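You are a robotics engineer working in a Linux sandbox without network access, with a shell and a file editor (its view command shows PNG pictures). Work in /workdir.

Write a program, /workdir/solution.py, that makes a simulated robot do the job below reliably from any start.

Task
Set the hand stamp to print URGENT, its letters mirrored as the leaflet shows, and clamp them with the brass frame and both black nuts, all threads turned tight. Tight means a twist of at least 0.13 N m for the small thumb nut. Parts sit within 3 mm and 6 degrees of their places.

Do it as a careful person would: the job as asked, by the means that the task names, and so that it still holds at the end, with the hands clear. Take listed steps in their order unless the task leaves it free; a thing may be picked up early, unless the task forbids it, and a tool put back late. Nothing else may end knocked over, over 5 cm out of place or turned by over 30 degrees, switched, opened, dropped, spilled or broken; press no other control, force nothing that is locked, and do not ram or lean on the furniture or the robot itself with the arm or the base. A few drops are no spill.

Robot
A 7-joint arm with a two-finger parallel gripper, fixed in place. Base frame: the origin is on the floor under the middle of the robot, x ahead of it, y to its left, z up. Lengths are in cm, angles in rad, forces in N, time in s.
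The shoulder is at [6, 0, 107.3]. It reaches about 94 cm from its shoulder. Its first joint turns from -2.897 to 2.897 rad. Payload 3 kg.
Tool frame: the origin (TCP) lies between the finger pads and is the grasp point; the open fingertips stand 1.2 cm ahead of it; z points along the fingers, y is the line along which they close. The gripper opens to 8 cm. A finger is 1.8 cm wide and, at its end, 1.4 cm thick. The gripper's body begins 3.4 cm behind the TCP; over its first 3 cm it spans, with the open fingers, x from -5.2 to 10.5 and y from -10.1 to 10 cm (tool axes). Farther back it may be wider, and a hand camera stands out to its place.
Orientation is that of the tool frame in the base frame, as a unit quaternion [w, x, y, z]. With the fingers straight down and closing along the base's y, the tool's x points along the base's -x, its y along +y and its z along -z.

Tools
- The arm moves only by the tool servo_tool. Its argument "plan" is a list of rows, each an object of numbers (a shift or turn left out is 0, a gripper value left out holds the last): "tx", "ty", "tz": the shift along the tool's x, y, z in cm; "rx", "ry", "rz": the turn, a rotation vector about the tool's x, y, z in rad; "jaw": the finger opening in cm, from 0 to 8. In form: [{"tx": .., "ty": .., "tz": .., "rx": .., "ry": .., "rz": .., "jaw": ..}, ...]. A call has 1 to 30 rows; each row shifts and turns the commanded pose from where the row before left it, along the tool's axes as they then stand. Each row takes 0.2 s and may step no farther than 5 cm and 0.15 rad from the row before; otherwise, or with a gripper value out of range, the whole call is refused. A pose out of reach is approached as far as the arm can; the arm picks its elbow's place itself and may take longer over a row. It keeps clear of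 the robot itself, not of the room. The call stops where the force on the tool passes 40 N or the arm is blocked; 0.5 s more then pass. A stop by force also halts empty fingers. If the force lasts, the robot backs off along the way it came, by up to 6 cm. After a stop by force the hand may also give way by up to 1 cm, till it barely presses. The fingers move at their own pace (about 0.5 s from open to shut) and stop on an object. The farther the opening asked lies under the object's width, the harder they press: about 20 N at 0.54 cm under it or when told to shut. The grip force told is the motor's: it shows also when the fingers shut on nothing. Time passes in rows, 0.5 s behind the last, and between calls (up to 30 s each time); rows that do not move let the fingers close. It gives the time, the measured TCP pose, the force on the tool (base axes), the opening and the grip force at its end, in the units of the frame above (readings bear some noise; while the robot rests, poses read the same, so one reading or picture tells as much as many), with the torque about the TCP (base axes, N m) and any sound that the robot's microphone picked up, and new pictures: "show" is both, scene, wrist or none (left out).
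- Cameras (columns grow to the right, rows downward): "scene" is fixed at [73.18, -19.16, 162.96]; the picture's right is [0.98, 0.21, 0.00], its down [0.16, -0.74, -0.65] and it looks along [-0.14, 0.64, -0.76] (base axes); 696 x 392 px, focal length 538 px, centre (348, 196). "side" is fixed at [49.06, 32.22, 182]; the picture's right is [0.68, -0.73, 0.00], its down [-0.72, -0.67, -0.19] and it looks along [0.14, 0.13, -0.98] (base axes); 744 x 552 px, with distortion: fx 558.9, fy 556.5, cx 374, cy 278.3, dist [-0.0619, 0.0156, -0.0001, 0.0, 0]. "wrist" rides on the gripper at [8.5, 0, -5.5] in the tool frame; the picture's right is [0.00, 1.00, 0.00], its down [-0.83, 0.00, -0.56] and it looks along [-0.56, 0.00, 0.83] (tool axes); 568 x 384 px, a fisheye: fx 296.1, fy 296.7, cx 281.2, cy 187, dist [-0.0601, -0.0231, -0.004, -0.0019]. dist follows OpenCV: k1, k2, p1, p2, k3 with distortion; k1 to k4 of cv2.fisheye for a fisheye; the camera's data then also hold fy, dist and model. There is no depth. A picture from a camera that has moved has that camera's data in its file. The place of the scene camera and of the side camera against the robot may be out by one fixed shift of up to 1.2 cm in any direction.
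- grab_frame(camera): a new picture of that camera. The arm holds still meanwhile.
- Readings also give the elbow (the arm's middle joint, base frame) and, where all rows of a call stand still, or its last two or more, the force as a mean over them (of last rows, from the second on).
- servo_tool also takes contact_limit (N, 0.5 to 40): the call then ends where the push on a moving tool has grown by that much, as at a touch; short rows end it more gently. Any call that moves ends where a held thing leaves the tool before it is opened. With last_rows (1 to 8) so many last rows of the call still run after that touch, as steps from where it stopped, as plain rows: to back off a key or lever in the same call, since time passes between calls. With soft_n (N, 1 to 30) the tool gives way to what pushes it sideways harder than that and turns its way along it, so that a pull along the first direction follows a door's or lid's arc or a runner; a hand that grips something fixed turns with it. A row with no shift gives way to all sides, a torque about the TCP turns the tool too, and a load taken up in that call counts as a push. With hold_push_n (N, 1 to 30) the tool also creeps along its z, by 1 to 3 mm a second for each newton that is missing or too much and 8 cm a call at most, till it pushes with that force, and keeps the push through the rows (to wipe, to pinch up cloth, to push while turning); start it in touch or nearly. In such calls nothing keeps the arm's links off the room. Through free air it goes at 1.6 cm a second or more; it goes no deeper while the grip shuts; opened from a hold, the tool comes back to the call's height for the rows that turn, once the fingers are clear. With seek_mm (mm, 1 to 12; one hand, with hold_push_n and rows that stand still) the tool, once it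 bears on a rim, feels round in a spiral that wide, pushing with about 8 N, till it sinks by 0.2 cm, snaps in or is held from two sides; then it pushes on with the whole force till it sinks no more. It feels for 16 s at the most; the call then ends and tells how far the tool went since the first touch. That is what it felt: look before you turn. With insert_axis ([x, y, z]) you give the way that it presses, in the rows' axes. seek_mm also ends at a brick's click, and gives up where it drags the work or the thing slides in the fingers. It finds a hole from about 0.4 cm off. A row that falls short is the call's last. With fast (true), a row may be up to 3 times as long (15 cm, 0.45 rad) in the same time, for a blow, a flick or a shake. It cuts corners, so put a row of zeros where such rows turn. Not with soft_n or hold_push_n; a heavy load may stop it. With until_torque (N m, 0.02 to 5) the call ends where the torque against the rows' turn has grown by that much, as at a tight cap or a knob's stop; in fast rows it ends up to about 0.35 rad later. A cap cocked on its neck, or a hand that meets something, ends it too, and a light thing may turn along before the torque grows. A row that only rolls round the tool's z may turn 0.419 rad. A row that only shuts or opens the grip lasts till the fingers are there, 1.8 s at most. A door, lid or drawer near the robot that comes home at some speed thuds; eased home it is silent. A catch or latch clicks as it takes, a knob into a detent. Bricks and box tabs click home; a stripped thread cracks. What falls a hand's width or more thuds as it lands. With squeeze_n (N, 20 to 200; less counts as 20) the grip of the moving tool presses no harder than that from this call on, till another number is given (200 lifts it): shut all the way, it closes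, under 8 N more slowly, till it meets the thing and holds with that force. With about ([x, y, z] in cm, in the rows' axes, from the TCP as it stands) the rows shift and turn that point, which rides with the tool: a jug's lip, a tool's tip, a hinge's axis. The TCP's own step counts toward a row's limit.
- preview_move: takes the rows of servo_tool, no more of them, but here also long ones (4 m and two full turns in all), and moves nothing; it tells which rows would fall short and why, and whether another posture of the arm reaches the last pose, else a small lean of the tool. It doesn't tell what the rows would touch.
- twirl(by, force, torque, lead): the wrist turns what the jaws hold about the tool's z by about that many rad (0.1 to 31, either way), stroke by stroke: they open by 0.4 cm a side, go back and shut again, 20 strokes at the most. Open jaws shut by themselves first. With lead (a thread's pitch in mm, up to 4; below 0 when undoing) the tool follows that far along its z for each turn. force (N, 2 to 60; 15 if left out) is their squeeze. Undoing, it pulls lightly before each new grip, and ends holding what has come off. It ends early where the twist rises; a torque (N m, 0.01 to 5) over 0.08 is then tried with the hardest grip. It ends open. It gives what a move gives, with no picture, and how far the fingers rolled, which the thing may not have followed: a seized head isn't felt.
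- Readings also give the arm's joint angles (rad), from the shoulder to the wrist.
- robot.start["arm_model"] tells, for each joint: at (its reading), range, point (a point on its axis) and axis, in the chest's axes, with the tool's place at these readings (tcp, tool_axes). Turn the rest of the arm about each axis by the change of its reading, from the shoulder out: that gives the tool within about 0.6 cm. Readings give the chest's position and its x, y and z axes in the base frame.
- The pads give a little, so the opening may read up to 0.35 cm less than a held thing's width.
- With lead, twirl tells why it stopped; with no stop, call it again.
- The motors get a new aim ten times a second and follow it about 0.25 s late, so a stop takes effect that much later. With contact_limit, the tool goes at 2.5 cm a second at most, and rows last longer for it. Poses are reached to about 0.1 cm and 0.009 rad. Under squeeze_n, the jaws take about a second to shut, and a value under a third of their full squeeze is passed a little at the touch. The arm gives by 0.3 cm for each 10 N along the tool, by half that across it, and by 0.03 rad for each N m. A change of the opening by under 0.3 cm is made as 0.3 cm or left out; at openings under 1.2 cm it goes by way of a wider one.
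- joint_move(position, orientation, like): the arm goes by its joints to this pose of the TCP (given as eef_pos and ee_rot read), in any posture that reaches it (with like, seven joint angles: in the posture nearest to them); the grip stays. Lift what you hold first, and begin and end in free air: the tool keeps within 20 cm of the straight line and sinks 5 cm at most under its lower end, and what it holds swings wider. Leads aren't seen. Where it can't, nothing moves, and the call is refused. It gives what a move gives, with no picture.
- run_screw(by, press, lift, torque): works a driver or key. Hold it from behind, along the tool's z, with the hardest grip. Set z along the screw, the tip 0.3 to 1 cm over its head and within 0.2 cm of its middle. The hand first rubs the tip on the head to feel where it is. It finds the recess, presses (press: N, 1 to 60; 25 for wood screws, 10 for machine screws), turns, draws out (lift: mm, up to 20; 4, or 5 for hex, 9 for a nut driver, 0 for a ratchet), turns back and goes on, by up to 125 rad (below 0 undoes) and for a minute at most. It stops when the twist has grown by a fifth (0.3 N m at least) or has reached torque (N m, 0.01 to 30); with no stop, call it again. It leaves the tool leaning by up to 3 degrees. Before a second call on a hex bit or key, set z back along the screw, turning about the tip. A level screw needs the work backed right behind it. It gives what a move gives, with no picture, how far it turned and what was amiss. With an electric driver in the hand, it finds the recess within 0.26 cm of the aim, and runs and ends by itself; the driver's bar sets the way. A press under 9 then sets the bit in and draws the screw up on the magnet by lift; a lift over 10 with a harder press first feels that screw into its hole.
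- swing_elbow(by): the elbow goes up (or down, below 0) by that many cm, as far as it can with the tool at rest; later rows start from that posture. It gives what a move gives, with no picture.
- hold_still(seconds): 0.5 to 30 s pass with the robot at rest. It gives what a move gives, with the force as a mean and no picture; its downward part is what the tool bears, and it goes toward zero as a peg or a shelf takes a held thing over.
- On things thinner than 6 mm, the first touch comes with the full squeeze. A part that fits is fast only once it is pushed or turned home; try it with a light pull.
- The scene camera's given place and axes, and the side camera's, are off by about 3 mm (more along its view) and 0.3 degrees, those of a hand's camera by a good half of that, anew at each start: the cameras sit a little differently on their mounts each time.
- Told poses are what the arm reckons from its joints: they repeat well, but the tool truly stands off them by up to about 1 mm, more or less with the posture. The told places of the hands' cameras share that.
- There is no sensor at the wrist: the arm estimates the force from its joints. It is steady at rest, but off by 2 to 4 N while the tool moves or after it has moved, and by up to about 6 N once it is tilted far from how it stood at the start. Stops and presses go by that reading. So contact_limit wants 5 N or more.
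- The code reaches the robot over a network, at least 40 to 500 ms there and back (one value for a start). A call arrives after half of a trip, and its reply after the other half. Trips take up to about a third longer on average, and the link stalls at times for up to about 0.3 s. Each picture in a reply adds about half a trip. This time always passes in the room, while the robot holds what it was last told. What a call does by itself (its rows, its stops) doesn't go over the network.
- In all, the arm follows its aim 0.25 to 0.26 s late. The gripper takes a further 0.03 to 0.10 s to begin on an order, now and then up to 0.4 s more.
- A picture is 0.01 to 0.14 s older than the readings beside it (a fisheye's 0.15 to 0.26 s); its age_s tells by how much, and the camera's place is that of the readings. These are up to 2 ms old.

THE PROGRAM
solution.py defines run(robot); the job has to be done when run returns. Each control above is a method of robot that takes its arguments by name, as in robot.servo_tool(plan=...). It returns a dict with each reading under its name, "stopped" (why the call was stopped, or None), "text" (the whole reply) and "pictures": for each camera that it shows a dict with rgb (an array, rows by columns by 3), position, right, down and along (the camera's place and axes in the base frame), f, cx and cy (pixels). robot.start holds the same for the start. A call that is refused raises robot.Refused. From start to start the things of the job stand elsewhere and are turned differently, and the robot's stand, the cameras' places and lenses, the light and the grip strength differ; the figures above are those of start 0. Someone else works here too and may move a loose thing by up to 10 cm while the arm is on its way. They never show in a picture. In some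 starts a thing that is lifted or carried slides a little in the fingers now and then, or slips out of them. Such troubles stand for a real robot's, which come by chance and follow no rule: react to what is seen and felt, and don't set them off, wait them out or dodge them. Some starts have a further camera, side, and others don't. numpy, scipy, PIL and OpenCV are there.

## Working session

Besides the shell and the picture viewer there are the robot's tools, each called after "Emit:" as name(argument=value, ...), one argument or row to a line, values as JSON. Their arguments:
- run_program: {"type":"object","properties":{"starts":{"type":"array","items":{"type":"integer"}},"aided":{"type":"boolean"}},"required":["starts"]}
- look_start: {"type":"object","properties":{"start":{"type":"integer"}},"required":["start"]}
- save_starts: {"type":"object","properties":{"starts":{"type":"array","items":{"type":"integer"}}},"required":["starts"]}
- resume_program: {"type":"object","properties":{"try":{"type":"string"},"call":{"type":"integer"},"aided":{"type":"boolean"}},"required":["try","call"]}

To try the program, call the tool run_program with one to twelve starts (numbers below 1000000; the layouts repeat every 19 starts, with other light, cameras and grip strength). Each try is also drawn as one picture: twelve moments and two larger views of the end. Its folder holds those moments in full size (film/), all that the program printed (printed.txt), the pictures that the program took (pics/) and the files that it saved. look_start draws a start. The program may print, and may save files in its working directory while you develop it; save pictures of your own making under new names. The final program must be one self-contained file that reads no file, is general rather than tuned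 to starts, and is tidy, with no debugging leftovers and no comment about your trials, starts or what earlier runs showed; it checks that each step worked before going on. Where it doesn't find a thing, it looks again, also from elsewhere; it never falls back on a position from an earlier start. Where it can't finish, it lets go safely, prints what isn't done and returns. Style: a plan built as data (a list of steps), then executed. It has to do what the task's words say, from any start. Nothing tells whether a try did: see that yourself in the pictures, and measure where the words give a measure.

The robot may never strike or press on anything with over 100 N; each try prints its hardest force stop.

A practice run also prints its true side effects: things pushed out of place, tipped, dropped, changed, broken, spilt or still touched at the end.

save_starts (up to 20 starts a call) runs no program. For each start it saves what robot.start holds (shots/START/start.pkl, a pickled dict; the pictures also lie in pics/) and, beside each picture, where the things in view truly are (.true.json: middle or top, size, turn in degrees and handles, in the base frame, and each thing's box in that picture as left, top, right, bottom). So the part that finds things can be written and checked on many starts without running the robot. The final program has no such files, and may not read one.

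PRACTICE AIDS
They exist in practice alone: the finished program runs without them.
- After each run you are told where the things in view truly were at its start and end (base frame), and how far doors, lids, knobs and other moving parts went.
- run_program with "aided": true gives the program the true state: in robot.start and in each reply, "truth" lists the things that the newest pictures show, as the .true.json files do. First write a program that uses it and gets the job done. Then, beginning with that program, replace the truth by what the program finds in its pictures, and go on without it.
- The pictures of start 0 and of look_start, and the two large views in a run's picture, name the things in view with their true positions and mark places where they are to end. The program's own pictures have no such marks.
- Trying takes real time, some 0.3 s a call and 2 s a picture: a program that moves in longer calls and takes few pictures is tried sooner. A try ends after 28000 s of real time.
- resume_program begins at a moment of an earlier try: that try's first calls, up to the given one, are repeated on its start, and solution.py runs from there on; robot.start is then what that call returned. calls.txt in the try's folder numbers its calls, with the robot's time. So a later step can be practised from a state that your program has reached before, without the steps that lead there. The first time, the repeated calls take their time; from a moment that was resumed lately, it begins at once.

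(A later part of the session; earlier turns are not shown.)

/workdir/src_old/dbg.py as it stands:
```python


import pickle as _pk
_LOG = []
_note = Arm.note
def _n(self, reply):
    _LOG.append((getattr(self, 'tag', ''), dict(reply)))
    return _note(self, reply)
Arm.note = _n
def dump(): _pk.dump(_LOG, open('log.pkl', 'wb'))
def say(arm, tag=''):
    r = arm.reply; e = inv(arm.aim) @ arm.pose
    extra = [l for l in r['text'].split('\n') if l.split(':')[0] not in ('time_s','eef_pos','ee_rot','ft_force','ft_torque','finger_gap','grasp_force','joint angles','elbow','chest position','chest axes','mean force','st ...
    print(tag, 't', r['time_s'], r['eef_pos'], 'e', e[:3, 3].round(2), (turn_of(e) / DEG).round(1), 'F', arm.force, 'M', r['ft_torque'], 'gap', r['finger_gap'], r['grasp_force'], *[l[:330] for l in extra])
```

```bash
cd /workdir; cat src/40_find.py src/50_bench.py
```

```text
# ---------------------------------------------------------------- finding things

STENCIL_YAWS = np.arange(0, 360, 6) * DEG


def patches(mask, least):
    """The pixels (x, y) of each connected patch of a mask."""
    labels, _ = ndimage.label(mask, np.ones((3, 3)))
    for k, (rows, cols) in enumerate(ndimage.find_objects(labels), 1):
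        y, x = np.nonzero(labels[rows, cols] == k)
        if len(x) >= least:
            yield np.c_[x + cols.start, y + rows.start]


def spots(view, mask, z, radii, reach):
    """The middles of the mask's patches that have one of these radii on the level plane at z."""
    for pixels in patches(mask, 12):
        middle, radius = cv2.minEnclosingCircle(np.float32(view.on_plane(pixels, z)[:, :2]))
        point = np.array([*middle, z])
        ray = view.place - point
        near = np.linalg.norm(ray) < min(reach, 2 * ray[2])
        if near and radii[0] < radius < radii[1] and view.sees(grid(pose(point), 0.8, 0.8, 0.8)).all():
            yield point


def find_bars(view, tone, sign, z, span, window, count):
    """Likely poses of an 18.6 x 3.6 face at height z, with a window in it or none."""
    step = 0.3
    points = grid(at(*view.on_plane(view.centre - (0, 60), z)), span, span, step)
    image, seen = sign * view.sample(tone, view.project(points)), view.sees(points)
    image[~seen] = np.median(image[seen])
    yaws, scores = np.arange(0, 180, 4) * DEG, []
    for yaw in yaws:
        x, y, _ = np.abs(np.moveaxis(grid(at(yaw=-yaw), 11, 11, step), 2, 0))
        face = (x < 9.3) & (y < 1.8) & ~(window & (x < 5.3) & (y < 0.9))
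        round_it = (x < 10.5) & (y < 2.8) & ~face
        scores.append(cv2.filter2D(image, -1, face / face.sum() - round_it / round_it.sum()))
    best, which = np.max(scores, 0), np.argmax(scores, 0)
    for _ in range(count):
        cell = np.unravel_index(np.argmax(best), best.shape)
        yield at(*points[cell], yaws[which[cell]])
        best[np.linalg.norm(points - points[cell], axis=-1) < 6] = -np.inf


def find_holder(view):
    """The holder's pose, or None."""
    guesses = find_bars(view, 'wood', -1, TABLE + HOLDER_HEIGHT, 50, False, 4)
    fits = [fit([HOLDER_FACE], T, [view], FLAT, (8, 5, 3, 2)) for T in guesses]
    T, share = max(fits, key=lambda f: f[1])
    if share < 0.5:
        return None
    return T if T[:3, 1] @ (T[:3, 3] - SHOULDER) > 0 else T @ at(yaw=np.pi)


def find_frame(view, floor=TABLE):
    """The brass frame's pose, if it lies at a height or a little above."""
    for T in find_bars(view, 'brass', 1, floor + 1.5, 30, True, 2):
        T, share = fit(FRAME.outlines, T @ at(z=-0.4), [view], (1, 1, 1, 0.03, 0.05, 0.1), (10, 6, 3, 2))
        ends = put(T, [(x, y, 0.4) for x, y in rectangle(9.3, 1.8)])
        if share > 0.5 and view.sees(ends).sum() >= 3 and -0.6 < T[2, 3] - floor < 3:
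            yield FRAME, T
            return


def find_nuts(view, floor=TABLE, spread=NUT.spread):
    """The poses of the nuts that lie flat at a height."""
    dark = view.over_table('wood') < -26
    if floor > TABLE:
        dark &= view.over_table('grey') < -25
    for point in spots(view, dark, floor + NUT_HEIGHT, (0.8, 1.7), 34):
        T, share = fit(NUT.outlines, at(*point[:2], floor), [view], spread)
        shows_hole = fit(NUT.outlines[1:], T, [view], NUT.spread, (2,))[1] > 0.6
        if share > NUT.least_share and (shows_hole or floor > TABLE):
            yield NUT, T


def normalised(rows):
    rows = rows - rows.mean(-1, keepdims=True)
    return rows / (np.linalg.norm(rows, axis=-1, keepdims=True) + 1e-9)


@functools.cache
def stencils(kind):
    """A block's letter at each turn, as small pictures."""
    mask = cv2.GaussianBlur(np.float32(kind.outlines[0].mask), (0, 0), 10)
    pictures = []
    for yaw in STENCIL_YAWS:
        x, y, _ = np.int32(np.moveaxis(grid(at(yaw=-yaw), 1.2, 1.2, 0.1), 2, 0) * 100 + 200).clip(0, 399)
        pictures.append(mask[y, x].ravel())
    return normalised(np.array(pictures))


def read_letter(view, point):
    """How well, by which block and in which pose the red shape at a point is matched."""
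    image = view.sample('red', view.project(grid(pose(point), 1.7, 1.7, 0.1)))
    windows = normalised(np.lib.stride_tricks.sliding_window_view(image, (25, 25)).reshape(11, 11, -1))
    scores = np.array([windows @ stencils(kind).T for kind in KINDS.values()])
    which, row, col, k = np.unravel_index(np.argmax(scores), scores.shape)
    return scores.max(), list(KINDS.values())[which], pose(point) @ at((col - 5) * 0.1, (row - 5) * 0.1, -2.35, STENCIL_YAWS[k])


def find_letters(view, floor=TABLE, spread=FLAT):
    """The kinds and poses of the blocks that stand upright at a height."""
    for point in spots(view, view.over_table('red') > 22, floor + 2.35, (0.6, 1.5), 28):
        score, kind, T = read_letter(view, point)
        if score > (0.8 if spread is FLAT else 0.7):
            T, share = fit(kind.outlines, T, [view], spread, (4, 3, 2, 2))
            if share > kind.least_share:
                yield kind, T


def likeness(view, kind, points):
    """How much more like a part than like the table the points look: up to 1, and down to -1 for red."""
    uv, seen = view.project(points), view.sees(points)
    if seen.sum() < 50:
        return np.zeros(seen.shape, np.float32)
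    wood, pale = (tone - np.median(tone[seen]) for tone in (view.sample('wood', uv), view.sample('pale', uv)))
    return np.float32(seen * (np.clip(-wood / 40, 0, 1) if kind is NUT else np.clip(pale / 12, -1, 1) * (wood > -40)))


def silhouette(kind, T, eye, points):
    """What likeness would give for a fallen part at a pose."""
    hidden = [box.hides(eye, 2 * points - eye) for box in kind.boxes(T)]
    if kind.upright is NUT:
        return np.float32(np.any(hidden, 0))
    body = hidden[0] | hidden[1]
    faces_eye = kind.boxes(T)[2].local(eye)[2] > 0
    return np.float32(np.where(hidden[2] & (faces_eye | ~body), -0.6, body))


def match_fallen(view, kinds, point, yaws):
    """How well, by which way of lying and in which pose a fallen part explains what is seen over a point."""
    middle = point + (0, 0, 1.1)
    x, y, z = view.place - middle
    points = grid(at(*middle, np.arctan2(y, x)) @ pose(turn=(0, np.arctan2(np.hypot(x, y), z), 0)), 3.0, 3.0, 0.1)
    image = cv2.GaussianBlur(likeness(view, kinds[0].upright, points), (0, 0), 0.8)
    matches = []
    for kind, yaw in itertools.product(kinds, yaws):
        stencil = cv2.GaussianBlur(silhouette(kind, at(*point, yaw), view.place, points[8:-8, 8:-8]), (0, 0), 0.8)
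        _, score, _, (col, row) = cv2.minMaxLoc(cv2.matchTemplate(image, stencil, cv2.TM_CCOEFF_NORMED))
        matches.append((score, kind, yaw, points[row + 22, col + 22]))
    score, kind, yaw, seen = max(matches, key=lambda match: match[0])
    return score, kind, at(*view.on_plane(view.project(seen), middle[2])[:2], point[2], yaw)


# ---------------------------------------------------------------- the bench

CELL = 0.4
HAND_SKIN = np.vstack([box.skin(3) for box in HAND + STALK])
STAND_SKIN = np.vstack([box.skin(0.5) for box in STAND])


def leaflet_box(foot, width=LEAFLET_WIDTH):
    """The leaflet with the room behind it, from the middle of its foot."""
    return Box((-width / 2, width / 2), (0, 10), (-5, LEAFLET_HEIGHT), foot @ pose(turn=(-LEAFLET_LEAN, 0, 0)))


class Bench:
    """What the pictures have shown of the table and the things on it."""

    def __init__(self, holder):
        self.holder = holder
        self.parts = []
        self.map_frame = holder @ at(0, -6, -HOLDER_HEIGHT)
        self.cells = grid(self.map_frame, 46, 32, CELL)
        self.wood, self.paper = np.zeros((2, *self.cells.shape[:2]))
        self.leaflet = leaflet_box(holder @ at(0, 4, -HOLDER_HEIGHT), 70)
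        self.clutter = np.zeros((0, 3))
        self.heading = 0.0      # of the part that was last set down

    def local(self, T):
        return inv(self.holder) @ T

    def on_table(self, x, y):
        return self.holder @ at(x, y, -HOLDER_HEIGHT)

    def boxes(self, parts):
        return [box for part in parts for box in part.kind.boxes(part.pose)]

    def loose(self, kind):
        return [part for part in self.parts if not part.fitted and kind in (part.kind, part.kind.upright)]

    def fitted(self):
        return [part for part in self.parts if part.fitted]

    def forget(self, part):
        self.parts = [other for other in self.parts if other is not part]

    def past_stand(self, view):
        return view.behind([box.moved(self.holder) for box in STAND] + self.boxes(self.fitted()))

    def chart(self, view):
        """Adds what a view shows of bare wood, clutter and the leaflet."""
        view = self.past_stand(view)
        seen = view.sees(self.cells) & (np.linalg.norm(self.cells - view.place, axis=-1) < 2.2 * (view.place[2] - TABLE))
        x, y, _ = np.moveaxis(put(inv(self.holder), self.cells), 2, 0)
        front = seen & (np.abs(x) < 24) & (np.abs(y + 14) < 14)
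        if front.sum() < 500:
            return
        wood, red = (ndimage.uniform_filter(view.sample(tone, view.project(self.cells)), 2) for tone in ('wood', 'red'))
        wood, red = wood - np.median(wood[front]), red - np.median(red[front])
        self.wood += seen & (np.abs(wood) < 14) & (np.abs(red) < 9)
        self.paper += seen & (wood < -22)
        unknown = ndimage.binary_opening(self.wood == 0, np.ones((6, 6))) & (np.abs(x) > 15) & (y > -29) & (y < 4)
        self.clutter = self.cells[::2, ::2][unknown[::2, ::2]] + (0, 0, 6.5)
        self.place_leaflet((np.abs(x) < 22) & (y > 2))

    def place_leaflet(self, allowed):
        """Looks for the line where the leaflet's paper meets the wood."""
        evidence = (self.paper - self.wood) / np.maximum(self.paper + self.wood, 1)
        best = 0.35
        for yaw in np.arange(-30, 31, 1.5) * DEG:
            x, y, _ = np.moveaxis(grid(at(yaw=-yaw), 24, 14, CELL), 2, 0)
            strip = (np.abs(x) < LEAFLET_WIDTH / 2 + 2) & (np.abs(y) < 1.6)
            paper = strip & (np.abs(x) < LEAFLET_WIDTH / 2) & (y > 0)
            score = allowed * cv2.filter2D(evidence, -1, (2.0 * paper - strip) / strip.sum(), borderType=cv2.BORDER_CONSTANT)
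            if score.max() > best:
                best = score.max()
                self.leaflet = leaflet_box(at(*self.cells.reshape(-1, 3)[score.argmax()], yaw_of(self.map_frame) + yaw))

    def scan(self, view, with_frame=True):
        """Notes the loose parts that a view shows on the table."""
        view = self.past_stand(view).behind([self.leaflet])
        for kind, T in [*find_letters(view), *find_nuts(view), *(find_frame(view) if with_frame else ())]:
            distance = np.linalg.norm(view.place - T[:3, 3])
            known = [part for part in self.loose(kind) if kind is not NUT or apart(part.pose, T) < 1.5]
            if not known:
                self.parts.append(Part(kind, T, seen_from=distance))
            elif distance < known[0].seen_from or apart(known[0].pose, T) > 0.8:
                known[0].kind, known[0].pose, known[0].seen_from = kind, T, distance

    def scan_holder(self, view, kind):
        """Notes a part of a kind that lies astray on the holder."""
        for floor in self.holder[2, 3] + np.array([0, 1.4]):
            found = (find_frame(view, floor) if kind is FRAME else
                     find_nuts(view, floor, (1, 1, 1, 0, 0, 0)) if kind is NUT else find_letters(view, floor, FREE))
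            for other, T in found:
                over_holder = (np.abs(self.local(T)[:3, 3]) < (10, 2.6, 2.5)).all()
                if other is kind and over_holder and all(apart(T, part.pose) > 1 for part in self.parts if part.kind is kind):
                    if kind is NUT:
                        T = level(T, min(self.holder[2, 3] + np.array(NUT_LEVELS), key=lambda z: abs(z - T[2, 3])))
                    self.parts.append(Part(kind, T))
                    return

    def past_all(self, view, skip=()):
        """A view without the places that the known things cover."""
        boxes = self.boxes(part for part in self.parts if part not in skip and part.kind is not FRAME_REST)
        return self.past_stand(view).behind([self.leaflet] + [box.grown(0.15) for box in boxes])

    def strangers(self, view, kind):
        """Points of the table where an unknown thing lies that looks somewhat like a fallen part of a kind."""
        view, points = self.past_all(view), self.cells + (0, 0, 1.1)
        near = np.linalg.norm(points - view.place, axis=-1) < 1.7 * (view.place[2] - TABLE)
        near &= ndimage.binary_closing(self.wood > 0, np.ones((10, 10)))
        like = np.zeros(near.shape)
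        like[near] = likeness(view, kind, points[near])
        blobs = [blob for blob in patches(ndimage.uniform_filter(like, 3) > 0.6, 3) if len(blob) < 90]
        matches = [match_fallen(view, fallen_kinds(kind), self.cells[blob[:, 1], blob[:, 0]].mean(0), STENCIL_YAWS[::3])
                   for blob in sorted(blobs, key=len, reverse=True)[:12]]
        return [T[:3, 3] for score, _, T in sorted(matches, key=lambda match: -match[0]) if score > 0.5]

    def scan_fallen(self, view, kind, point):
        """Notes a part of a kind that has fallen over at a point; a nut's top is taken to face as it was set down."""
        yaws = self.heading + STENCIL_YAWS[:30] - np.pi / 2 if kind is NUT else STENCIL_YAWS
        score, lying, T = match_fallen(self.past_all(view), fallen_kinds(kind), point, yaws)
        if score > (0.85 if kind is NUT else 0.68):
            self.parts.append(Part(lying, T, seen_from=np.inf))

    def obstacles(self, skip=()):
        return np.vstack([put(self.holder, STAND_SKIN)]
                         + [put(part.pose, part.kind.skin) for part in self.parts if part not in skip])

    def clearance(self, T, gap, points, cargo=()):
        """How far the hand at a pose, with what it carries, stays from the points, the leaflet and the table."""
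        skin = put(T, HAND_SKIN)
        least = min(self.leaflet.distance(skin).min() - 0.7, skin[:, 2].min() - TABLE - 0.3)
        points = (points - T[:3, 3]) @ T[:3, :3]
        for box in HAND + STALK + fingers(gap) + list(cargo):
            near = points[(np.abs(points - box.T[:3, 3]) < np.abs(box.T[:3, :3]) @ box.half + 1.5).all(1)]
            least = min(least, box.distance(near).min(initial=1.5))
        return least

    def allows(self, T, gap, skip=(), margin=0.25):
        return within_reach(T) and self.clearance(T, gap, self.obstacles(skip)) > margin

    def overhang(self, T):
        """A price for the hand's reaching over clutter of unknown height."""
        points = put(inv(T), self.clutter)
        return min(3.0, 0.15 * sum((box.distance(points) < 0.7).sum() for box in HAND + STALK))

    def is_free(self, kind, T):
        """Whether a part at this pose would stand on bare wood, with room round it."""
        x, y, _ = put(inv(self.map_frame) @ T, kind.skin[::7]).T
        bare = ndimage.distance_transform_edt(self.wood > 0) * CELL
        room = ndimage.map_coordinates(bare, [y / CELL + len(bare) // 2, x / CELL + bare.shape[1] // 2], order=0)
        others = self.obstacles()
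        return room.min() > 1.5 and min(box.distance(others).min() for box in kind.boxes(T)) > 2.5

    def ways(self, A, B, gap, cargo):
        """Clear ways from one tool pose to another, the lowest first."""
        points = np.vstack([self.obstacles(), self.clutter])

        def forward(T, depth):
            """The pose drawn in front of the holder."""
            return self.holder @ at(y=min(0, -depth - self.local(T)[1, 3])) @ self.local(T)

        def clear(P, Q):
            upright = np.allclose(P[:2], Q[:2], atol=1e-6) and np.allclose(P[:3, :3], Q[:3, :3], atol=1e-6)
            return upright or all(stretch(T) < 71 and self.clearance(T, gap, points, cargo) > 0.3
                                  for T in between(P, Q, 1.5, 0.15))

        for height, depth in itertools.product((6, 8, 11, 15, 20, 26), (-20, 9, 17, 25)):
            ends = [raised(T, max(0, TABLE + height - T[2, 3])) for T in (A, B)]
            inner = [forward(T, depth) for T in ends]
            if cargo and depth > 0:
                inner[1:] = [raised(inner[1], TABLE + height - inner[1][2, 3]), inner[1]]
            elif cargo and abs(ends[1][2, 3] - ends[0][2, 3]) > 3:
                continue
            way = [A]
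            for T in (ends[0], *inner, ends[1], B):
                if not np.allclose(T, way[-1], atol=0.02):
                    way.append(T)
            if all(clear(P, Q) for P, Q in zip(way, way[1:])):
                yield way[1:] or [B]
```

```bash
cd /workdir; cat src/60_hand.py
```

```text
# ---------------------------------------------------------------- looking, taking and carrying

HOVER = 3.2
# Places to look at, in the holder's frame: first in front of it, then farther out.
NEAR_PLACES = ((-15, -6), (-14, -21), (14, -21), (15, -6))
FAR_PLACES = ((0, -13), (0, -25), (-28, -22), (-26, -8), (-20, 4), (0, 6), (20, 4), (26, -14))


class Worker:
    """Finds parts on the bench, takes them and carries them."""

    def __init__(self, robot):
        self.robot = robot
        self.arm = Arm(robot)
        self.mount = None
        self.bench = None
        self.part = None        # what the hand holds,
        self.grip = None        # in which grip,
        self.held = None        # its pose in the tool frame,
        self.looked = None      # and the pose that its picture gave when it was taken
        self.lost_at = None     # where a part last left the hand

    def look(self):
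        picture, T = self.arm.picture(), self.arm.pose
        return View(picture, T @ self.mount, [box.moved(T) for box in fingers(self.arm.gap) + HAND[:1]])

    def way_to(self, goal, jaw=None, then=()):
        """A clear way to a tool pose that the arm can follow, or None."""
        cargo = self.part.kind.boxes(self.held) if self.part else []
        ways = self.bench.ways(self.arm.aim, goal, max(self.arm.gap, jaw or 0), cargo)
        return next((way for way in itertools.islice(ways, 7) if self.arm.reaches(*way, *then)), None)

    def move(self, *poses, **options):
        """Moves through poses; anything that stops the arm is trouble."""
        if not self.arm.move(*poses, **options):
            raise Trouble(self.arm.reply['stopped'] or 'a pose was out of reach')

    def travel(self, goal, jaw=None, then=()):
        way = self.way_to(goal, jaw, then)
        if way is None:
            raise Trouble('there is no clear way')
        self.move(*way, jaw=jaw, step=2.5 if self.part else 4)

    def look_at(self, point, distance=21, leans=(20, 0, 35), yaws=(90, 0, 180, 270, 45, 135, 225)):
        """A view of a point from the handiest pose that can be reached, or None."""
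        poses = []
        for lean, yaw in itertools.product(leans, yaws):
            T = at(yaw=yaw_of(self.bench.holder) + yaw * DEG) @ pose(turn=(0, lean * DEG, 0)) @ DOWN
            T[:3, 3] = point - put(T @ MOUNT, distance * np.array([0, -0.25, 0.97]))
            poses.append((leans.index(lean) + 0.4 * abs(twist_of(T) - twist_of(self.arm.aim)), T))
        for _, T in sorted(poses, key=lambda entry: entry[0]):
            if stretch(T) > 33 and self.bench.allows(T, 8, margin=1) and (way := self.way_to(T, 8)):
                self.move(*way, jaw=8)
                return self.look()
        return None

    def survey(self, point, distance=21):
        """Looks at a point and notes what lies on the table about it; returns the view, or None."""
        if view := self.look_at(point, distance):
            self.bench.chart(view)
            self.bench.scan(view)
        return view

    def search(self, kind, point):
        """Looks about a point for a part, be it upright, fallen over or astray on the holder."""
        bench, view = self.bench, self.survey(point)
        if view and not bench.loose(kind):
            bench.scan_holder(view, kind)
        for spot in bench.strangers(view, kind)[:3] if view and kind is not FRAME else ():
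            if not bench.loose(kind) and (close := self.look_at(spot, 15)):
                bench.scan(close, with_frame=False)
                if not bench.loose(kind):
                    bench.scan_fallen(close, kind, spot)

    def locate(self, kind):
        """A loose part of a kind, looked for all over the bench if none is known."""
        bench = self.bench
        places = [bench.on_table(*place)[:3, 3] for place in NEAR_PLACES] + [bench.holder[:3, 3]]
        places += [bench.on_table(*place)[:3, 3] for place in FAR_PLACES]
        if self.lost_at is not None:
            places = [self.lost_at] + sorted(places, key=lambda point: np.linalg.norm((point - self.lost_at)[:2]))
        for point in places:
            if not bench.loose(kind):
                self.search(kind, point)
        if not bench.loose(kind):
            raise Trouble(f'the {kind.name} is not to be seen')
        return min(bench.loose(kind), key=lambda part: apart(part.pose, self.arm.pose))

    def lose(self, part):
        """Notes that a part is no longer known to lie anywhere, and that it would be looked for below the hand."""
        x, y, _ = self.bench.local(self.arm.pose)[:3, 3]
        self.lost_at = np.r_[self.arm.pose[:2, 3], TABLE + HOLDER_HEIGHT * (abs(x) < 11 and abs(y) < 3.5)]
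        self.bench.forget(part)
        self.part = None

    def tool_for(self, P, grip):
        """The tool pose for a grip on a part at P, with the fingertips kept off the table."""
        T = grip.turned(P) @ grip.tool
        tips = put(T, [(x, y, TIP) for x, y in rectangle(0.9, grip.width / 2 + 1.4)])
        return raised(T, max(0, TABLE + 0.1 - tips[:, 2].min()))

    def holds_for(self, kind, P, grips, skip=()):
        """The grips that the hand has room for on a part at P, each with the pose to take the part in."""
        for grip in sorted(grips, key=lambda grip: grip.cost):
            for turn in kind.turns:
                T = self.tool_for(P @ at(yaw=turn), grip)
                if within_reach(raised(T, HOVER)) and self.bench.allows(T, grip.opening, skip):
                    yield grip, P @ at(yaw=turn), T

    def best_holds(self, part, grips, home=None):
        def cost(hold):
            grip, _, T = hold
            turning = abs(twist_of(T) - twist_of(self.arm.aim if home is None else home @ grip.tool))
            return grip.cost + self.bench.overhang(T) + 0.15 * turning

        return sorted(self.holds_for(part.kind, part.pose, grips, [part]), key=cost)

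    def approach(self, grip, T):
        """Goes to hover over a grip, if the arm can get there and down to it."""
        way = self.way_to(raised(T, HOVER), grip.opening, then=[T])
        if way:
            self.move(*way, jaw=grip.opening)
        return bool(way)

    def take(self, part, grip, P):
        """From the hover, looks again and grips the part; false if it no longer lies there."""
        kind, view, seen = part.kind, self.look(), P
        self.bench.scan(view, with_frame=False)
        if kind.outlines:
            seen, share = fit(kind.outlines, P, [self.bench.past_stand(view)], kind.spread, (10, 6, 3, 2, 2))
            if share < kind.least_share or apart(seen, P) > 0.8:
                if apart(part.pose, P) < 0.8:
                    self.lose(part)
                return False
        if part.kind is not kind:
            return False
        part.pose = seen
        T = self.tool_for(seen, grip)
        if not self.bench.allows(T, grip.opening, [part], margin=0.1):
            return False
        self.lose(part)
        self.move(T, contact_limit=12)
        self.arm.jaws(0)
        if not -0.5 < self.arm.gap - grip.width < (1.5 if any(grip.skew) or kind.upright else 0.3):
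            raise Trouble(f'the grip on the {kind.name} closed to {self.arm.gap} cm')
        if kind is FRAME and abs(seen[2, 3] - TABLE - 1.4) < 0.4:
            self.bench.parts.append(Part(FRAME_REST, seen))
        self.part, self.grip = part, grip
        self.held = inv(self.arm.pose) @ grip.turned(seen)
        self.held[1, 3] = inv(grip.tool)[1, 3]
        self.looked = self.fit_held(self.look(), self.held) if not any(grip.skew) else None
        self.move(raised(self.arm.aim, 2), step=0.7)
        return True

    def fit_held(self, view, guess):
        """The held part's pose in the tool frame as a picture shows it, or None."""
        kind = self.part.kind
        along = (0.05, 0.03, 0.3, 0.005, 0.04, 0.005)
        spread = along if abs(guess[1, 1]) > 0.7 else np.array(along)[[1, 0, 2, 4, 3, 5]]
        T, share = fit(kind.outlines, self.arm.pose @ guess, [view], spread, (14, 8, 4, 2, 2))
        return inv(self.arm.pose) @ T if share > 0.8 * kind.least_share else None

    def check_held(self, view):
        """Takes up how the part has slid in the fingers since it was taken."""
        if self.arm.gap < self.grip.width - 0.6:
            raise Trouble(f'the {self.part.kind.name} left the hand')
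        now = self.fit_held(view, self.held if self.looked is None else self.looked)
        if now is not None and self.part.kind is FRAME:
            self.held = self.looked = now
        elif now is not None and self.looked is not None:
            self.held, self.looked = now @ inv(self.looked) @ self.held, now

    def place(self, P, **options):
        """Brings the held part closely to a pose."""
        return self.arm.settle(P @ inv(self.held), **options)

    def lower(self, by, step=0.12):
        """Lowers the hand gently, until it touches at the latest."""
        return self.arm.move(raised(self.arm.aim, -by), step=step, contact_limit=8)

    def release(self, lift=2.6):
        """Opens the fingers a little and lifts the hand off; returns the part."""
        part, self.part = self.part, None
        part.pose = self.arm.pose @ self.held
        self.arm.jaws(self.arm.gap + 0.9)
        self.move(raised(self.arm.aim, lift), step=0.9)
        return part

    def free_poses(self, kind, near):
        """Poses at which a part can be set on the table, the nearest to a point first."""
        places = [self.bench.on_table(x, y) for x in range(-18, 19, 3) for y in range(-25, -10, 2)]
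        middle = self.bench.on_table(0, -16)
        for place in sorted(places, key=lambda T: np.linalg.norm(T[:3, 3] - near) + 0.5 * apart(T, middle)):
            for yaw in np.arange(0, 360, 30) * DEG:
                if self.bench.is_free(kind, place @ at(yaw=yaw)):
                    yield place @ at(yaw=yaw)

    def set_down(self, P):
        """Sets the held part on the table at a pose; returns the part."""
        self.travel(raised(P, HOVER) @ inv(self.held))
        self.check_held(self.look())
        self.move(raised(P, 0.7) @ inv(self.held))
        self.lower(0.65)
        part = self.release()
        part.pose, self.bench.heading = P, yaw_of(P)
        self.bench.parts.append(part)
        return part

    def put_away(self, tipped=0.0):
        """Sets the held part down at the nearest free place, tipped back by an angle; returns the part."""
        kind, turn = self.part.kind, pose(turn=(0, -tipped, 0))
        turn = raised(turn, -put(turn, kind.skin)[:, 2].min())
        places = (P @ turn for P in self.free_poses(kind, self.arm.pose[:3, 3]))
        places = (P for P in places if self.is_easy(P @ inv(self.held))
                  and self.bench.allows(P @ inv(self.held), self.grip.opening) and not self.bench.overhang(P @ inv(self.held)))
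        for P in sorted(itertools.islice(places, 12), key=lambda P: abs(twist_of(P @ inv(self.held)) - twist_of(self.arm.aim))):
            if self.way_to(raised(P, HOVER) @ inv(self.held), then=[P @ inv(self.held)]):
                return self.set_down(P)
        raise Trouble(f'there is no free place for the {kind.name}')

    def stand_up(self):
        """Tips the fallen part in the hand so far that it drops onto its foot when it is let go."""
        self.lose(self.put_away(TIPPING))

    def shift(self, part, grips):
        """Moves a part to a free place where one of the grips can take it."""
        kind, skip = part.kind, [part]
        self.bench.forget(part)
        places = (P for P in self.free_poses(kind, part.pose[:3, 3])
                  if any(self.bench.overhang(T) == 0 and self.is_easy(T) for _, _, T in self.holds_for(kind, P, grips)))
        places = list(itertools.islice(places, 16))
        self.bench.parts.append(part)
        for grip, P, T in self.best_holds(part, kind.rough_grips):
            fitting = [Q for Q in places if self.is_easy(Q @ grip.tool) and self.bench.allows(Q @ grip.tool, grip.opening, skip)]
            if fitting and self.approach(grip, T):
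                if self.take(part, grip, P):
                    self.set_down(min(fitting, key=lambda Q: abs(twist_of(Q @ grip.tool) - twist_of(T))))
                return
        raise Trouble(f'the hand has no room at the {kind.name}')

    def is_easy(self, T):
        """Whether a tool pose is well inside the arm's reach, turned either way."""
        return 36 < stretch(T) < 68 and all(within_reach(at(*T[:3, 3], yaw) @ at(*-T[:3, 3]) @ T) for yaw in (-0.3, 0.3))

    def fetch(self, kind, home):
        """Takes a part in a grip with which it can be fitted at its home."""
        grips = [grip for grip in kind.grips
                 if all(self.bench.allows(raised(home, z) @ grip.tool, grip.opening, self.bench.fitted(), 0.1)
                        for z in (0.3 if grip.across else 1.0, HOVER))]
        if not grips:
            raise Trouble(f'the place of the {kind.name} is out of reach')
        for _ in range(8):
            part = self.locate(kind)
            wanted = part.tipping_grips or grips
            holds = self.best_holds(part, wanted, home if wanted is grips else None)
            hold = next((hold for hold in holds[:8] if self.approach(hold[0], hold[2])), None)
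            if hold is None:
                self.shift(part, wanted)
            elif self.take(part, *hold[:2]):
                if wanted is grips:
                    return
                self.stand_up()
        raise Trouble(f'the {kind.name} could not be taken')

    def unwind(self):
        """Brings back the first posture if the wrist has swung over, which cramps the arm's reach."""
        joints, start = self.arm.reply['joint angles'], self.robot.start
        if abs(joints[4]) > 1.6 and joints[5] < 0.2:
            point = raised(self.bench.on_table(0, -22), 22)[:3, 3]
            self.travel(pose(point - self.arm.aim[:3, 3]) @ self.arm.aim)
            self.arm.note(self.robot.joint_move(position=point.tolist(), orientation=start['ee_rot'], like=start['joint angles']))
            self.arm.aim = self.arm.pose

    def let_go(self):
        """After trouble: empties the hand without dropping anything and lifts it clear."""
        if self.part:
            self.arm.jaws(0)
        if self.part and self.arm.gap > 1:
            self.arm.move(raised(self.arm.aim, 2), step=0.7)
            self.put_away()
        elif self.part:
            self.lose(self.part)
            self.survey(self.lost_at)
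        else:
            if self.arm.reply['grasp_force'] > 5:
                self.arm.jaws(self.arm.gap + 0.6)
            self.arm.move(raised(self.arm.aim, np.clip(TABLE + 18 - self.arm.aim[2, 3], 0, HOVER)), step=0.9)
            self.unwind()
```

```bash
cd /workdir; cat src/70_job.py src/90_run.py src/dbg.py tail.py
```

```text
# ---------------------------------------------------------------- the job

NUT_OPEN, NUT_SHUT = 2.6, 1.75
NUDGES = ((0, 0), (0, -0.12), (0, 0.12), (-0.1, 0), (0.1, 0), (0, -0.24), (0, 0.24),
          (-0.15, -0.12), (0.15, 0.12), (-0.15, 0.12), (0.15, -0.12))
THREAD_TURNS = 6.3
TIGHT = 0.13


class Job(Worker):
    """The steps of setting the stamp."""

    def calibrate(self):
        """Finds how the hand camera sits."""
        self.mount = find_mount(self.robot.start['pictures']['wrist'])
        for yaw in (0.0, 0.4, -0.8, 1.2):
            if self.mount is not None:
                return
            self.move(self.arm.aim @ at(yaw=yaw), jaw=8)
            self.mount = find_mount(self.arm.picture())
        if self.mount is None:
            self.mount = MOUNT

    def find_stamp(self):
        """Looks for the holder from high above, beginning where the scene camera points."""
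        camera = self.robot.start['pictures']['scene']
        place, along = np.array(camera['position']), np.array(camera['along'])
        ahead = bearing(place + along * (TABLE - place[2]) / along[2])
        for turn, reach in ((0, 62), (-20, 62), (20, 62), (40, 55), (-40, 55), (0, 70), (0, 48)):
            self.move(at(*SHOULDER[:2], TABLE + 30, ahead + turn * DEG) @ at(reach) @ DOWN)
            overview = self.look()
            if (holder := find_holder(overview)) is None:
                continue
            self.bench = Bench(holder)
            self.bench.chart(overview)
            view = self.look_at(put(holder, (0, -2, 0)), 20, leans=(0, 20), yaws=(90, 0, 180, 270))
            if view and self.refit_holder(view, (1, 1, 0, 0, 0, 0.1), (10, 5, 3, 2)):
                self.bench.chart(view)
                self.bench.scan(view)
                return
        raise Trouble('the holder is not to be seen')

    def find_parts(self):
        for place in NEAR_PLACES:
            self.survey(self.bench.on_table(*place)[:3, 3])

    def refit_holder(self, view, spread=(0.2, 0.2, 0, 0, 0, 0.01), reaches=(6, 3, 2, 2)):
        """Follows the holder, which has some play in its stand; tells whether it was seen."""
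        carried = self.part.kind.boxes(self.arm.pose @ self.held) if self.part else []
        T, share = fit([HOLDER_FACE], self.bench.holder, [view.behind(self.bench.boxes(self.bench.parts) + carried)], spread, reaches)
        if share > 0.5:
            for part in self.bench.fitted():
                part.pose = T @ self.bench.local(part.pose)
            self.bench.holder = T
        return share > 0.5

    def on_holder(self, P):
        return self.bench.holder @ P

    def find_placed(self, kind, home, view, heights):
        """A list with the pose, in the holder's frame, of a part that was let go at its home; empty if it isn't seen."""
        view = view.behind(self.bench.boxes(self.bench.parts) if kind is not NUT else [])
        spread = (0.3, 0.15, 0.3, 0.03, 0.03, 0.03) if kind is not NUT else (0.1, 0.1, 0.3, 0, 0, 0)
        fits = [fit(kind.outlines, self.on_holder(raised(home, z)), [view], spread, (10, 5, 3, 2)) for z in heights]
        T, share = max(fits, key=lambda f: f[1])
        return [self.bench.local(T)] if share > kind.least_share else []

    def confirm(self, part, home, heights):
        """Checks that a part that was let go sits at its home; it is first looked for at these heights over it."""
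        def seated(P):
            miss = inv(home) @ P
            return abs(miss[2, 3]) < 0.29 and abs(miss[1, 3]) < 0.3 and tilt_of(miss) < 7 * DEG

        point = self.on_holder(home)[:3, 3]
        found = self.find_placed(part.kind, home, self.look(), heights)
        if not any(map(seated, found)) and (view := self.look_at(point, 15, leans=(0, -15, 20))):
            found += self.find_placed(part.kind, home, view, heights)
        if not found:
            self.lost_at = point
            raise Trouble(f'the {part.kind.name} is not at its place')
        P = found[-1]
        part.fitted = seated(P)
        part.upside_down = part.kind is NUT and not part.fitted and abs(P[2, 3] - FRAME_THICKNESS) < 0.25
        part.pose = self.on_holder(level(P, FRAME_THICKNESS) if part.upside_down else P)
        self.bench.parts.append(part)
        if part.upside_down:
            raise Trouble('the nut slides down its stud, so it is upside down')
        if not part.fitted:
            raise Trouble(f'the {part.kind.name} has not dropped into place')

    def hover(self, P, home):
        """Carries the held part to a pose by the holder, from which it can go on to its home; returns a view."""
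        self.travel(self.on_holder(P) @ inv(self.held), then=[self.on_holder(raised(home, z)) @ inv(self.held) for z in (2.6, 1)])
        view = self.look()
        self.check_held(view)
        return view

    def sink(self, start, depth, low_end=(0, 0, 0), step=0.12):
        """Lowers the held part from a pose on the holder; where it meets an edge, it is tried a little aside."""
        for x, y in NUDGES:
            self.place(self.on_holder(at(x, y) @ start), step=0.5)
            self.lower(depth, step)
            if put(self.bench.local(self.arm.pose @ self.held), low_end)[2] < put(start, low_end)[2] - depth + 0.32:
                return
            self.move(raised(self.arm.aim, depth), step=0.5)
            self.check_held(self.look())
        raise Trouble(f'the {self.part.kind.name} does not go into its place')

    def set_letter(self, letter):
        """Closes up the row with the next block and sets that block in behind it."""
        home = home_of(letter)
        final = at(-0.05 if letter == WORD[-1] else -0.25) @ home
        above = at(z=CHANNEL_DEPTH + 0.3)
        self.fetch(KINDS[letter], self.on_holder(home))
        self.refit_holder(self.hover(home @ at(-0.6, 0, HOVER), home))
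        if letter != WORD[0]:
            self.move(self.on_holder(home @ above @ at(-0.6)) @ inv(self.held), contact_limit=10)
            self.arm.move(self.on_holder(home @ above @ at(0.06)) @ inv(self.held), step=0.12)
        self.sink(final @ above, 1.05 if self.grip.across else 0.08)
        self.confirm(self.release(), final, (0, 0.8))

    def set_frame(self):
        """Lays the frame over the letters and studs."""
        self.fetch(FRAME, self.bench.holder)
        self.refit_holder(self.hover(at(0, -5, 2.6), np.eye(4)))
        self.move(self.on_holder(at(0, 0, 2.6)) @ inv(self.held), step=1.5)
        self.check_held(self.look())
        if self.grip.across:
            self.sink(at(z=1.9), 1.45)
        else:
            # A finger reaches into the window, so that end stays up while the other goes over its stud.
            end = -np.sign(self.grip.tool[0, 3]) * CHANNEL_END
            self.sink(at(end, 0, 1.75) @ pose(turn=(0, np.sign(end) * 5.5 * DEG, 0)) @ at(-end), 0.85, (end, 0, 0))
        self.confirm(self.release(3.2), np.eye(4), (0, 1.2))

    def follow_frame(self, view):
        """Follows the holder by the frame that covers it."""
        carried = NUT.boxes(self.arm.pose @ self.held) if self.part else []
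        view = view.behind(self.bench.boxes(part for part in self.bench.parts if part.kind is not FRAME) + carried)
        T, share = fit(FRAME.outlines, self.bench.holder, [view], (0.15, 0.15, 0, 0, 0, 0.008), (6, 3, 2, 2))
        if share > FRAME.least_share:
            self.bench.holder = T

    def set_nut(self, side):
        """Sets a nut on the tip of a stud."""
        home = at(side * STUD_X, 0, NUT_LEVELS[1])
        self.fetch(NUT, self.on_holder(home))
        self.follow_frame(self.hover(raised(home, 1.9), home))
        self.sink(raised(home, 0.55), 0.68, step=0.08)
        self.confirm(self.release(2), home, (0, -0.45))

    def stroke_for(self, side):
        """The tool poses, a row apart, of the longest clockwise stroke round a stud that there is room for."""
        yaws = np.arange(300, -61, -5)
        for lean, tips, least, row in ((0, 0.25, 55, 22), (45, 0.35, 30, 8.5)):
            def tool(yaw):
                return self.on_holder(pinch((side * STUD_X, 0, FRAME_THICKNESS + tips + 0.75), 0.75, yaw, lean))

            def free(yaw):
                between_letters = lean == 0 and abs(yaw % 180 - 90) < 50
                wound_up = abs(twist_of(tool(yaw)) - yaw_of(self.bench.holder) - yaw * DEG) > 1
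                return (not between_letters and not wound_up and within_reach(raised(tool(yaw), 2))
                        and self.bench.allows(tool(yaw), NUT_OPEN, self.bench.fitted(), 0.1))

            longest = max((list(run) for ok, run in itertools.groupby(yaws, free) if ok), key=len, default=[0])
            span = min(longest[0] - longest[-1], 85)
            if span >= least:
                middle = (longest[0] + longest[-1]) / 2
                return [tool(yaw) for yaw in np.linspace(middle + span / 2, middle - span / 2, int(np.ceil(span / row)) + 1)]
        raise Trouble('the hand has no room to turn the nut')

    def feel_at(self, T):
        """The fingers' opening and the twist about the upright, read at a tool pose."""
        if not self.arm.follow([T]):
            raise Trouble(self.arm.reply['stopped'] or 'a stroke was out of reach')
        return self.arm.gap, self.arm.reply['ft_torque'][2]

    def twist_borne(self, stroke):
        """The twist that the nut bears in the hardest grip, or None while it still follows the fingers.

        A nut that stands still spreads the pads as they climb over one of its corners."""
        steps = [T for A, B in zip(stroke, stroke[1:]) for T in between(A, B, turn=0.11)][-9:]
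        idle = np.mean([self.feel_at(T)[1] for T in steps[::-1]])
        self.arm.jaws(0)
        gaps, twists = np.transpose([self.feel_at(T) for T in steps])
        self.arm.jaws(NUT_OPEN)
        return twists[2:].mean() - idle if np.ptp(gaps) > 0.045 else None

    def nut_on(self, side):
        nuts = [part for part in self.bench.fitted() if part.kind is NUT]
        return next((nut for nut in nuts if side * self.bench.local(nut.pose)[0, 3] > 0), None)

    def tighten_nut(self, side):
        """Turns the nut down its stud, stroke by stroke, until it is tight."""
        if not self.nut_on(side):
            self.set_nut(side)
        nut = self.nut_on(side)
        stroke = self.stroke_for(side)
        # The open fingers pass the end letter only where they close across the holder.
        entry = int(np.argmax([abs(self.bench.local(T)[1, 1]) for T in stroke]))
        self.travel(raised(stroke[entry], 2), jaw=NUT_OPEN + 0.3)
        before = self.bench.holder
        self.follow_frame(self.look())
        stroke = [self.bench.holder @ inv(before) @ T for T in stroke]
        self.move(stroke[entry], contact_limit=10)
        self.arm.follow([NUT_OPEN, *stroke[entry:]])
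        cycle = [*stroke[::-1], stroke[0], NUT_SHUT, *stroke[1:], stroke[-1], NUT_OPEN]
        count = max(1, 30 // len(cycle))
        seat = at(side * STUD_X, 0, FRAME_THICKNESS)
        while len(nut.twists) < (3 if nut.twists and np.mean(nut.twists) > TIGHT else 8):
            if nut.turns > THREAD_TURNS + 4 and not nut.twists:
                nut.fitted, nut.turns = False, 0.0
                raise Trouble('the nut has not caught its thread')
            if nut.turns > 3 * THREAD_TURNS or not self.arm.follow(cycle * count):
                raise Trouble(self.arm.reply['stopped'] or 'the nut could not be turned tight')
            self.arm.take_up_drift()
            nut.turns += count * (twist_of(stroke[0]) - twist_of(stroke[-1])) / (2 * np.pi)
            if nut.turns > THREAD_TURNS and (twist := self.twist_borne(stroke)) is not None:
                nut.twists += (twist,)
        print(f'The nut stands still in the hardest grip and bears about {np.mean(nut.twists):.2f} N m.')
        self.move(raised(self.arm.aim, 2), step=0.9)
        if any(P[2, 3] > FRAME_THICKNESS + 0.3 for P in self.find_placed(NUT, seat, self.look(), (0, 0.4))):
            nut.twists = nut.twists[:1]
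            raise Trouble('the nut stands too high')
        nut.pose = self.on_holder(seat)

    def inspect(self):
        """Checks from above that every part is still at its place."""
        def seen(kind, home):
            T, share = fit(kind.outlines, self.on_holder(home), [view], kind.spread)
            return share > kind.least_share and apart(level(self.bench.local(T), 0), level(home, 0)) < 0.5

        unseen = [(KINDS[letter], home_of(letter)) for letter in WORD] + [(FRAME, np.eye(4))]
        unseen += [(NUT, at(side * STUD_X, 0, FRAME_THICKNESS)) for side in (-1, 1)]
        for x in (0, STUD_X, -STUD_X):
            if unseen and (view := self.look_at(self.on_holder(at(x))[:3, 3], 17)):
                unseen = [entry for entry in unseen if not seen(*entry)]
        if unseen:
            raise Trouble(f'the {unseen[0][0].name} is not seen at its place')

    def withdraw(self):
        """Leaves the hand open and well above the bench."""
        if self.part:
            self.arm.move(raised(self.arm.aim, TABLE - self.arm.aim[2, 3]), step=0.3, contact_limit=8)
            self.release()
        self.arm.move(raised(self.arm.aim, max(0, TABLE + 20 - self.arm.aim[2, 3])))


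PLAN = [
    ('calibrate the hand camera', Job.calibrate),
    ('find the stamp', Job.find_stamp),
    ('find the parts', Job.find_parts),
    *[(f'set the letter {letter}', Job.set_letter, letter) for letter in WORD],
    ('lay on the brass frame', Job.set_frame),
    ('set on the right nut', Job.set_nut, 1),
    ('tighten the right nut', Job.tighten_nut, 1),
    ('set on the left nut', Job.set_nut, -1),
    ('tighten the left nut', Job.tighten_nut, -1),
    ('inspect the stamp', Job.inspect),
]
ATTEMPTS = 5


def attempt(job, name, action, *arguments):
    """Runs an action once; tells whether it went well."""
    try:
        action(job, *arguments)
        return True
    except (Trouble, job.robot.Refused) as trouble:
        print(f'{name}: {trouble}')
        return False


def carry_out(job, name, action, *arguments):
    for _ in range(ATTEMPTS):
        if attempt(job, name, action, *arguments):
            return True
        if not any(attempt(job, 'let go', Job.let_go) for _ in range(3)):
            break
    return False


def run(robot):
    job = Job(robot)
    left = list(PLAN)
    while left and carry_out(job, *left[0]):
        left.pop(0)
    attempt(job, 'withdraw', Job.withdraw)
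    if left:
        print('Not done: ' + ', '.join(step[0] for step in left))
    else:
        print('The stamp is set to URGENT and clamped.')


import pickle as _pk, inspect as _in, time as _tm, traceback as _tb
_LOG = []; _EV = []; _TAG = ['']
_note = Arm.note
def _n(self, reply):
    _LOG.append((_TAG[0], dict(reply)))
    if reply.get('stopped'): _ev('stop', reply['stopped'][:70], reply['eef_pos'], reply['ft_force'], reply['ft_torque'][2])
    return _note(self, reply)
Arm.note = _n
def _six(T): return np.r_[T[:3,3],turn_of(T)/DEG].round(2).tolist()
def _ev(*a): _EV.append((len(_LOG)-1, _LOG[-1][1]['time_s'], _TAG[0], *a))
_fit = fit
def fit(outlines, guess, views, *a, **k):
    T, s = _fit(outlines, guess, views, *a, **k); who = _in.stack(0)[1].function
    if who == 'seen': who = 'inspect'
    if who == '<listcomp>': who = _in.stack(0)[2].function
    if who not in ('find_letters','find_nuts','find_frame','find_holder'): _ev(who, _six(inv(guess) @ T), round(float(s), 2), T)
    return T, s
def _wrap(name, info):
    f = getattr(Job, name)
    def g(self, *a, **k):
        _ev(name, *info(self, *a)); return f(self, *a, **k)
    setattr(Job, name, g)
def _g(grip): s = split(grip.tool); return f'grip x{s[0]:.1f} yaw{wrap(s[3])/DEG:.0f} lean{s[5]/DEG:.0f} skew{(np.array(grip.skew)/DEG).round().tolist() if any(grip.skew) else 0}'
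_wrap('take', lambda s, p, g, P: (p.kind.name, _g(g), _six(s.bench.local(P))))
_wrap('shift', lambda s, p, g: (p.kind.name,))
_wrap('set_down', lambda s, P: (_six(s.bench.local(P)),))
_wrap('release', lambda s, *a: (_six(s.bench.local(s.arm.pose @ s.held)), s.arm.reply['ft_force']))
_wrap('search', lambda s, k, p: (k.name, put(inv(s.bench.holder), p).round(1).tolist()))
_mf = match_fallen
def match_fallen(*a):
    r = _mf(*a)
    if r[0] > 0.4 or len(a[3]) != 20: _ev('match', round(r[0], 2), r[1].name, _six(r[2]))
    return r
_at = attempt
def attempt(job, name, action, *a):
    def act(job, *a):
        try: action(job, *a)
        except (Trouble, job.robot.Refused) as t: _ev('TROUBLE', str(t)[:80]); raise
    return _at(job, name, act, *a)
_tw = Job.twist_borne
def _t(self, stroke):
    r = _tw(self, stroke); _ev('twist', None if r is None else round(float(r), 2), [q['finger_gap'] for _, q in _LOG[-10:-1]], _LOG[-2][1]['grasp_force']); return r
Job.twist_borne = _t
_co = carry_out
def carry_out(job, name, *a):
    b = job.bench
    if b: _ST.append((name, len(_LOG) - 1 + len(_PV), dict(mount=job.mount, aim=job.arm.aim, holder=b.holder, frame=b.map_frame, wood=b.wood.astype('u1'), paper=b.paper.astype('u1'), leaflet=(b.leaflet.T, b.leaflet.half), clutter=b.clutter.astype('f4'), parts=[(p.kind.name, p.pose, p.fitted, p.seen_from) for p in b.parts])))
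    _TAG[0] = name; _JOB[:] = [job]; return _co(job, name, *a)
_JOB = []; _ST = []
def restore(job, s):
    job.mount = s['mount']; job.arm.aim = s['aim']; b = job.bench = Bench(s['frame'] @ at(0, 6, HOLDER_HEIGHT)); b.holder = s['holder']
    b.wood, b.paper, b.clutter = s['wood'] * 1.0, s['paper'] * 1.0, s['clutter'] * 1.0; b.leaflet.T, b.leaflet.half = s['leaflet']
    K = [NUT, FRAME, FRAME_REST, *KINDS.values()]; K += [f for k in K if k is not FRAME_REST for f in fallen_kinds(k)]
    b.parts = [Part({k.name: k for k in K}[n], *r) for n, *r in s['parts']]
def dump():
    _pk.dump(_LOG, open('log.pkl', 'wb')); _pk.dump(_EV, open('ev.pkl', 'wb'))
    print('t', _LOG[-1][1]['time_s'], 'calls', len(_LOG), 'cpu', round(_tm.process_time()))
_PV = []
_re = Arm.reaches
def _r(self, *p):
    ok = _re(self, *p); _PV.append(ok)
    if not ok: _ev('preview no', _six(p[-1]))
    return ok
Arm.reaches = _r
_d = dump
def dump(): _pk.dump(_PV, open('pv.pkl', 'wb')); _pk.dump(_ST, open('st.pkl', 'wb')); _d()

_run = run
def run(robot):
    try: _run(robot)
    finally: dump()
```

```bash
cd /workdir; cat bn.py ev.py mkres.py; ls runs | tail -5; ls runs/034* ; python3 ev.py 034 59 | tail -30
```

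```text
from dev import *
exec(open('src/dbg.py').read().split('def restore')[1].split('def dump')[0].join(['def restore','']))
class J: pass
def bench(run,s,name):
    S=[x for x in pickle.load(open(f'runs/{run:03d}_start{s}/st.pkl','rb')) if name in x[0]][0]
    job=Job.__new__(Job); job.arm=J(); restore(job,S[2]); job.part=None; return job
if __name__=='__main__':
  job=bench(32,64,'frame'); b=job.bench
  for p in b.parts: print(p.kind.name,six(b.local(p.pose)),p.fitted)
  print(six(b.local(b.leaflet.T)))
  part=b.loose(FRAME)[0]
  for g in FRAME.grips:
    s=split(g.tool)
    home=[round(b.clearance(raised(b.holder,z)@g.tool,g.opening,b.obstacles(b.fitted())),2) for z in (0.3 if g.across else 1.0,HOVER)]
    pick=[(round(b.clearance(T,g.opening,b.obstacles([part])),2),within_reach(raised(T,HOVER))) for t in (0,np.pi) for T in [job.tool_for(part.pose@at(yaw=t),g)]]
    print(s[:3].round(1),round(s[3]/DEG),home,pick)
import pickle,glob,sys
run=int(sys.argv[1]); st=sys.argv[2] if len(sys.argv)>2 else '*'; pat=sys.argv[3:]
for p in sorted(glob.glob(f'/workdir/runs/{run:03d}_start{st}/ev.pkl')):
    print('==',p.split('/')[-2]); last=None
    for i,t,tag,*a in pickle.load(open(p,'rb')):
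        if pat and not any(q in tag or q==a[0] for q in pat): continue
        if tag!=last: print('#',tag); last=tag
        print(i,round(t),*[str(x).replace(', ',' ') for x in a if not hasattr(x,'shape') or not x.shape])
import pickle,sys,zlib,base64
run,st,name=int(sys.argv[1]),sys.argv[2],sys.argv[3]; n=int(sys.argv[4]) if len(sys.argv)>4 else 99
S=[s for s in pickle.load(open(f'runs/{run:03d}_start{st}/st.pkl','rb')) if name in s[0]][0]
open('res.py','w').write(f'''
import zlib, base64
_k = [s[0] for s in PLAN].index({S[0]!r})
PLAN = [('restore', restore, _pk.loads(zlib.decompress(base64.b64decode({base64.b64encode(zlib.compress(pickle.dumps(S[2])))!r}))))] + PLAN[_k:_k+{n}]
''')
print(f'{run:03d}_start{st}',S[1])
033_start74
034_start58
034_start59
034_start60
034_start62
runs/034_start58:
calls.txt
ev.pkl
film
film.png
log.pkl
pics
printed.txt
pv.pkl
solution.py
st.pkl

runs/034_start59:
calls.txt
ev.pkl
film
film.png
log.pkl
pics
printed.txt
pv.pkl
solution.py
st.pkl

runs/034_start60:
calls.txt
ev.pkl
film
film.png
log.pkl
pics
printed.txt
pv.pkl
solution.py
st.pkl

runs/034_start62:
calls.txt
ev.pkl
film
film.png
log.pkl
pics
printed.txt
pv.pkl
solution.py
st.pkl
# set the letter T
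174 367 take T grip x-0.1 yaw-180 lean-0 skew0 [2.23 -25.48 -8.2 -0.0 -0.0 -144.84]
175 368 take [0.04 -0.01 0.0 0.0 0.0 -0.16] 1.0
178 373 fit_held [0.0 0.01 0.03 -0.06 -0.67 -0.03] 0.9
182 385 fit_held [0.01 0.01 -0.02 -0.07 -0.67 -0.02] 0.76
182 385 refit_holder [0.0 -0.1 0.0 0.0 0.0 0.09] 1.0
187 394 release [-4.46 -0.04 -0.73 -0.03 -0.09 -0.03] [0.4 0.3 2.6]
190 398 find_placed [-0.05 -0.02 -0.02 -0.04 -0.45 -0.48] 1.0
190 398 find_placed [0.18 -0.03 -0.58 0.05 -0.3 -0.53] 0.96
# lay on the brass frame
191 401 take frame grip x-0.0 yaw-180 lean-0 skew0 [4.95 -18.15 -6.78 -1.23 -0.6 6.84]
192 402 take [0.05 -0.0 -0.02 0.11 0.36 -0.19] 0.83
195 407 fit_held [0.03 0.0 0.01 0.11 0.45 0.02] 0.66
198 414 fit_held [0.02 0.0 0.04 0.0 0.04 0.08] 0.79
198 414 refit_holder [-0.04 -0.01 0.0 0.0 0.0 0.09] 0.99
200 417 fit_held [-0.03 -0.0 0.02 0.02 0.2 -0.04] 0.63
205 425 release [0.05 0.03 0.52 0.03 0.14 -0.03] [-1.9 0.9 4.9]
208 429 find_placed [-0.01 0.01 0.02 0.03 -0.12 -0.08] 0.78
208 429 find_placed [0.25 0.01 -1.08 0.09 0.24 -0.07] 0.78
# set on the right nut
208 429 shift nut
208 429 TROUBLE the hand has no room at the nut
209 432 shift nut
209 432 TROUBLE the hand has no room at the nut
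210 435 shift nut
210 435 TROUBLE the hand has no room at the nut
211 437 shift nut
211 437 TROUBLE the hand has no room at the nut
212 440 shift nut
212 440 TROUBLE the hand has no room at the nut
```

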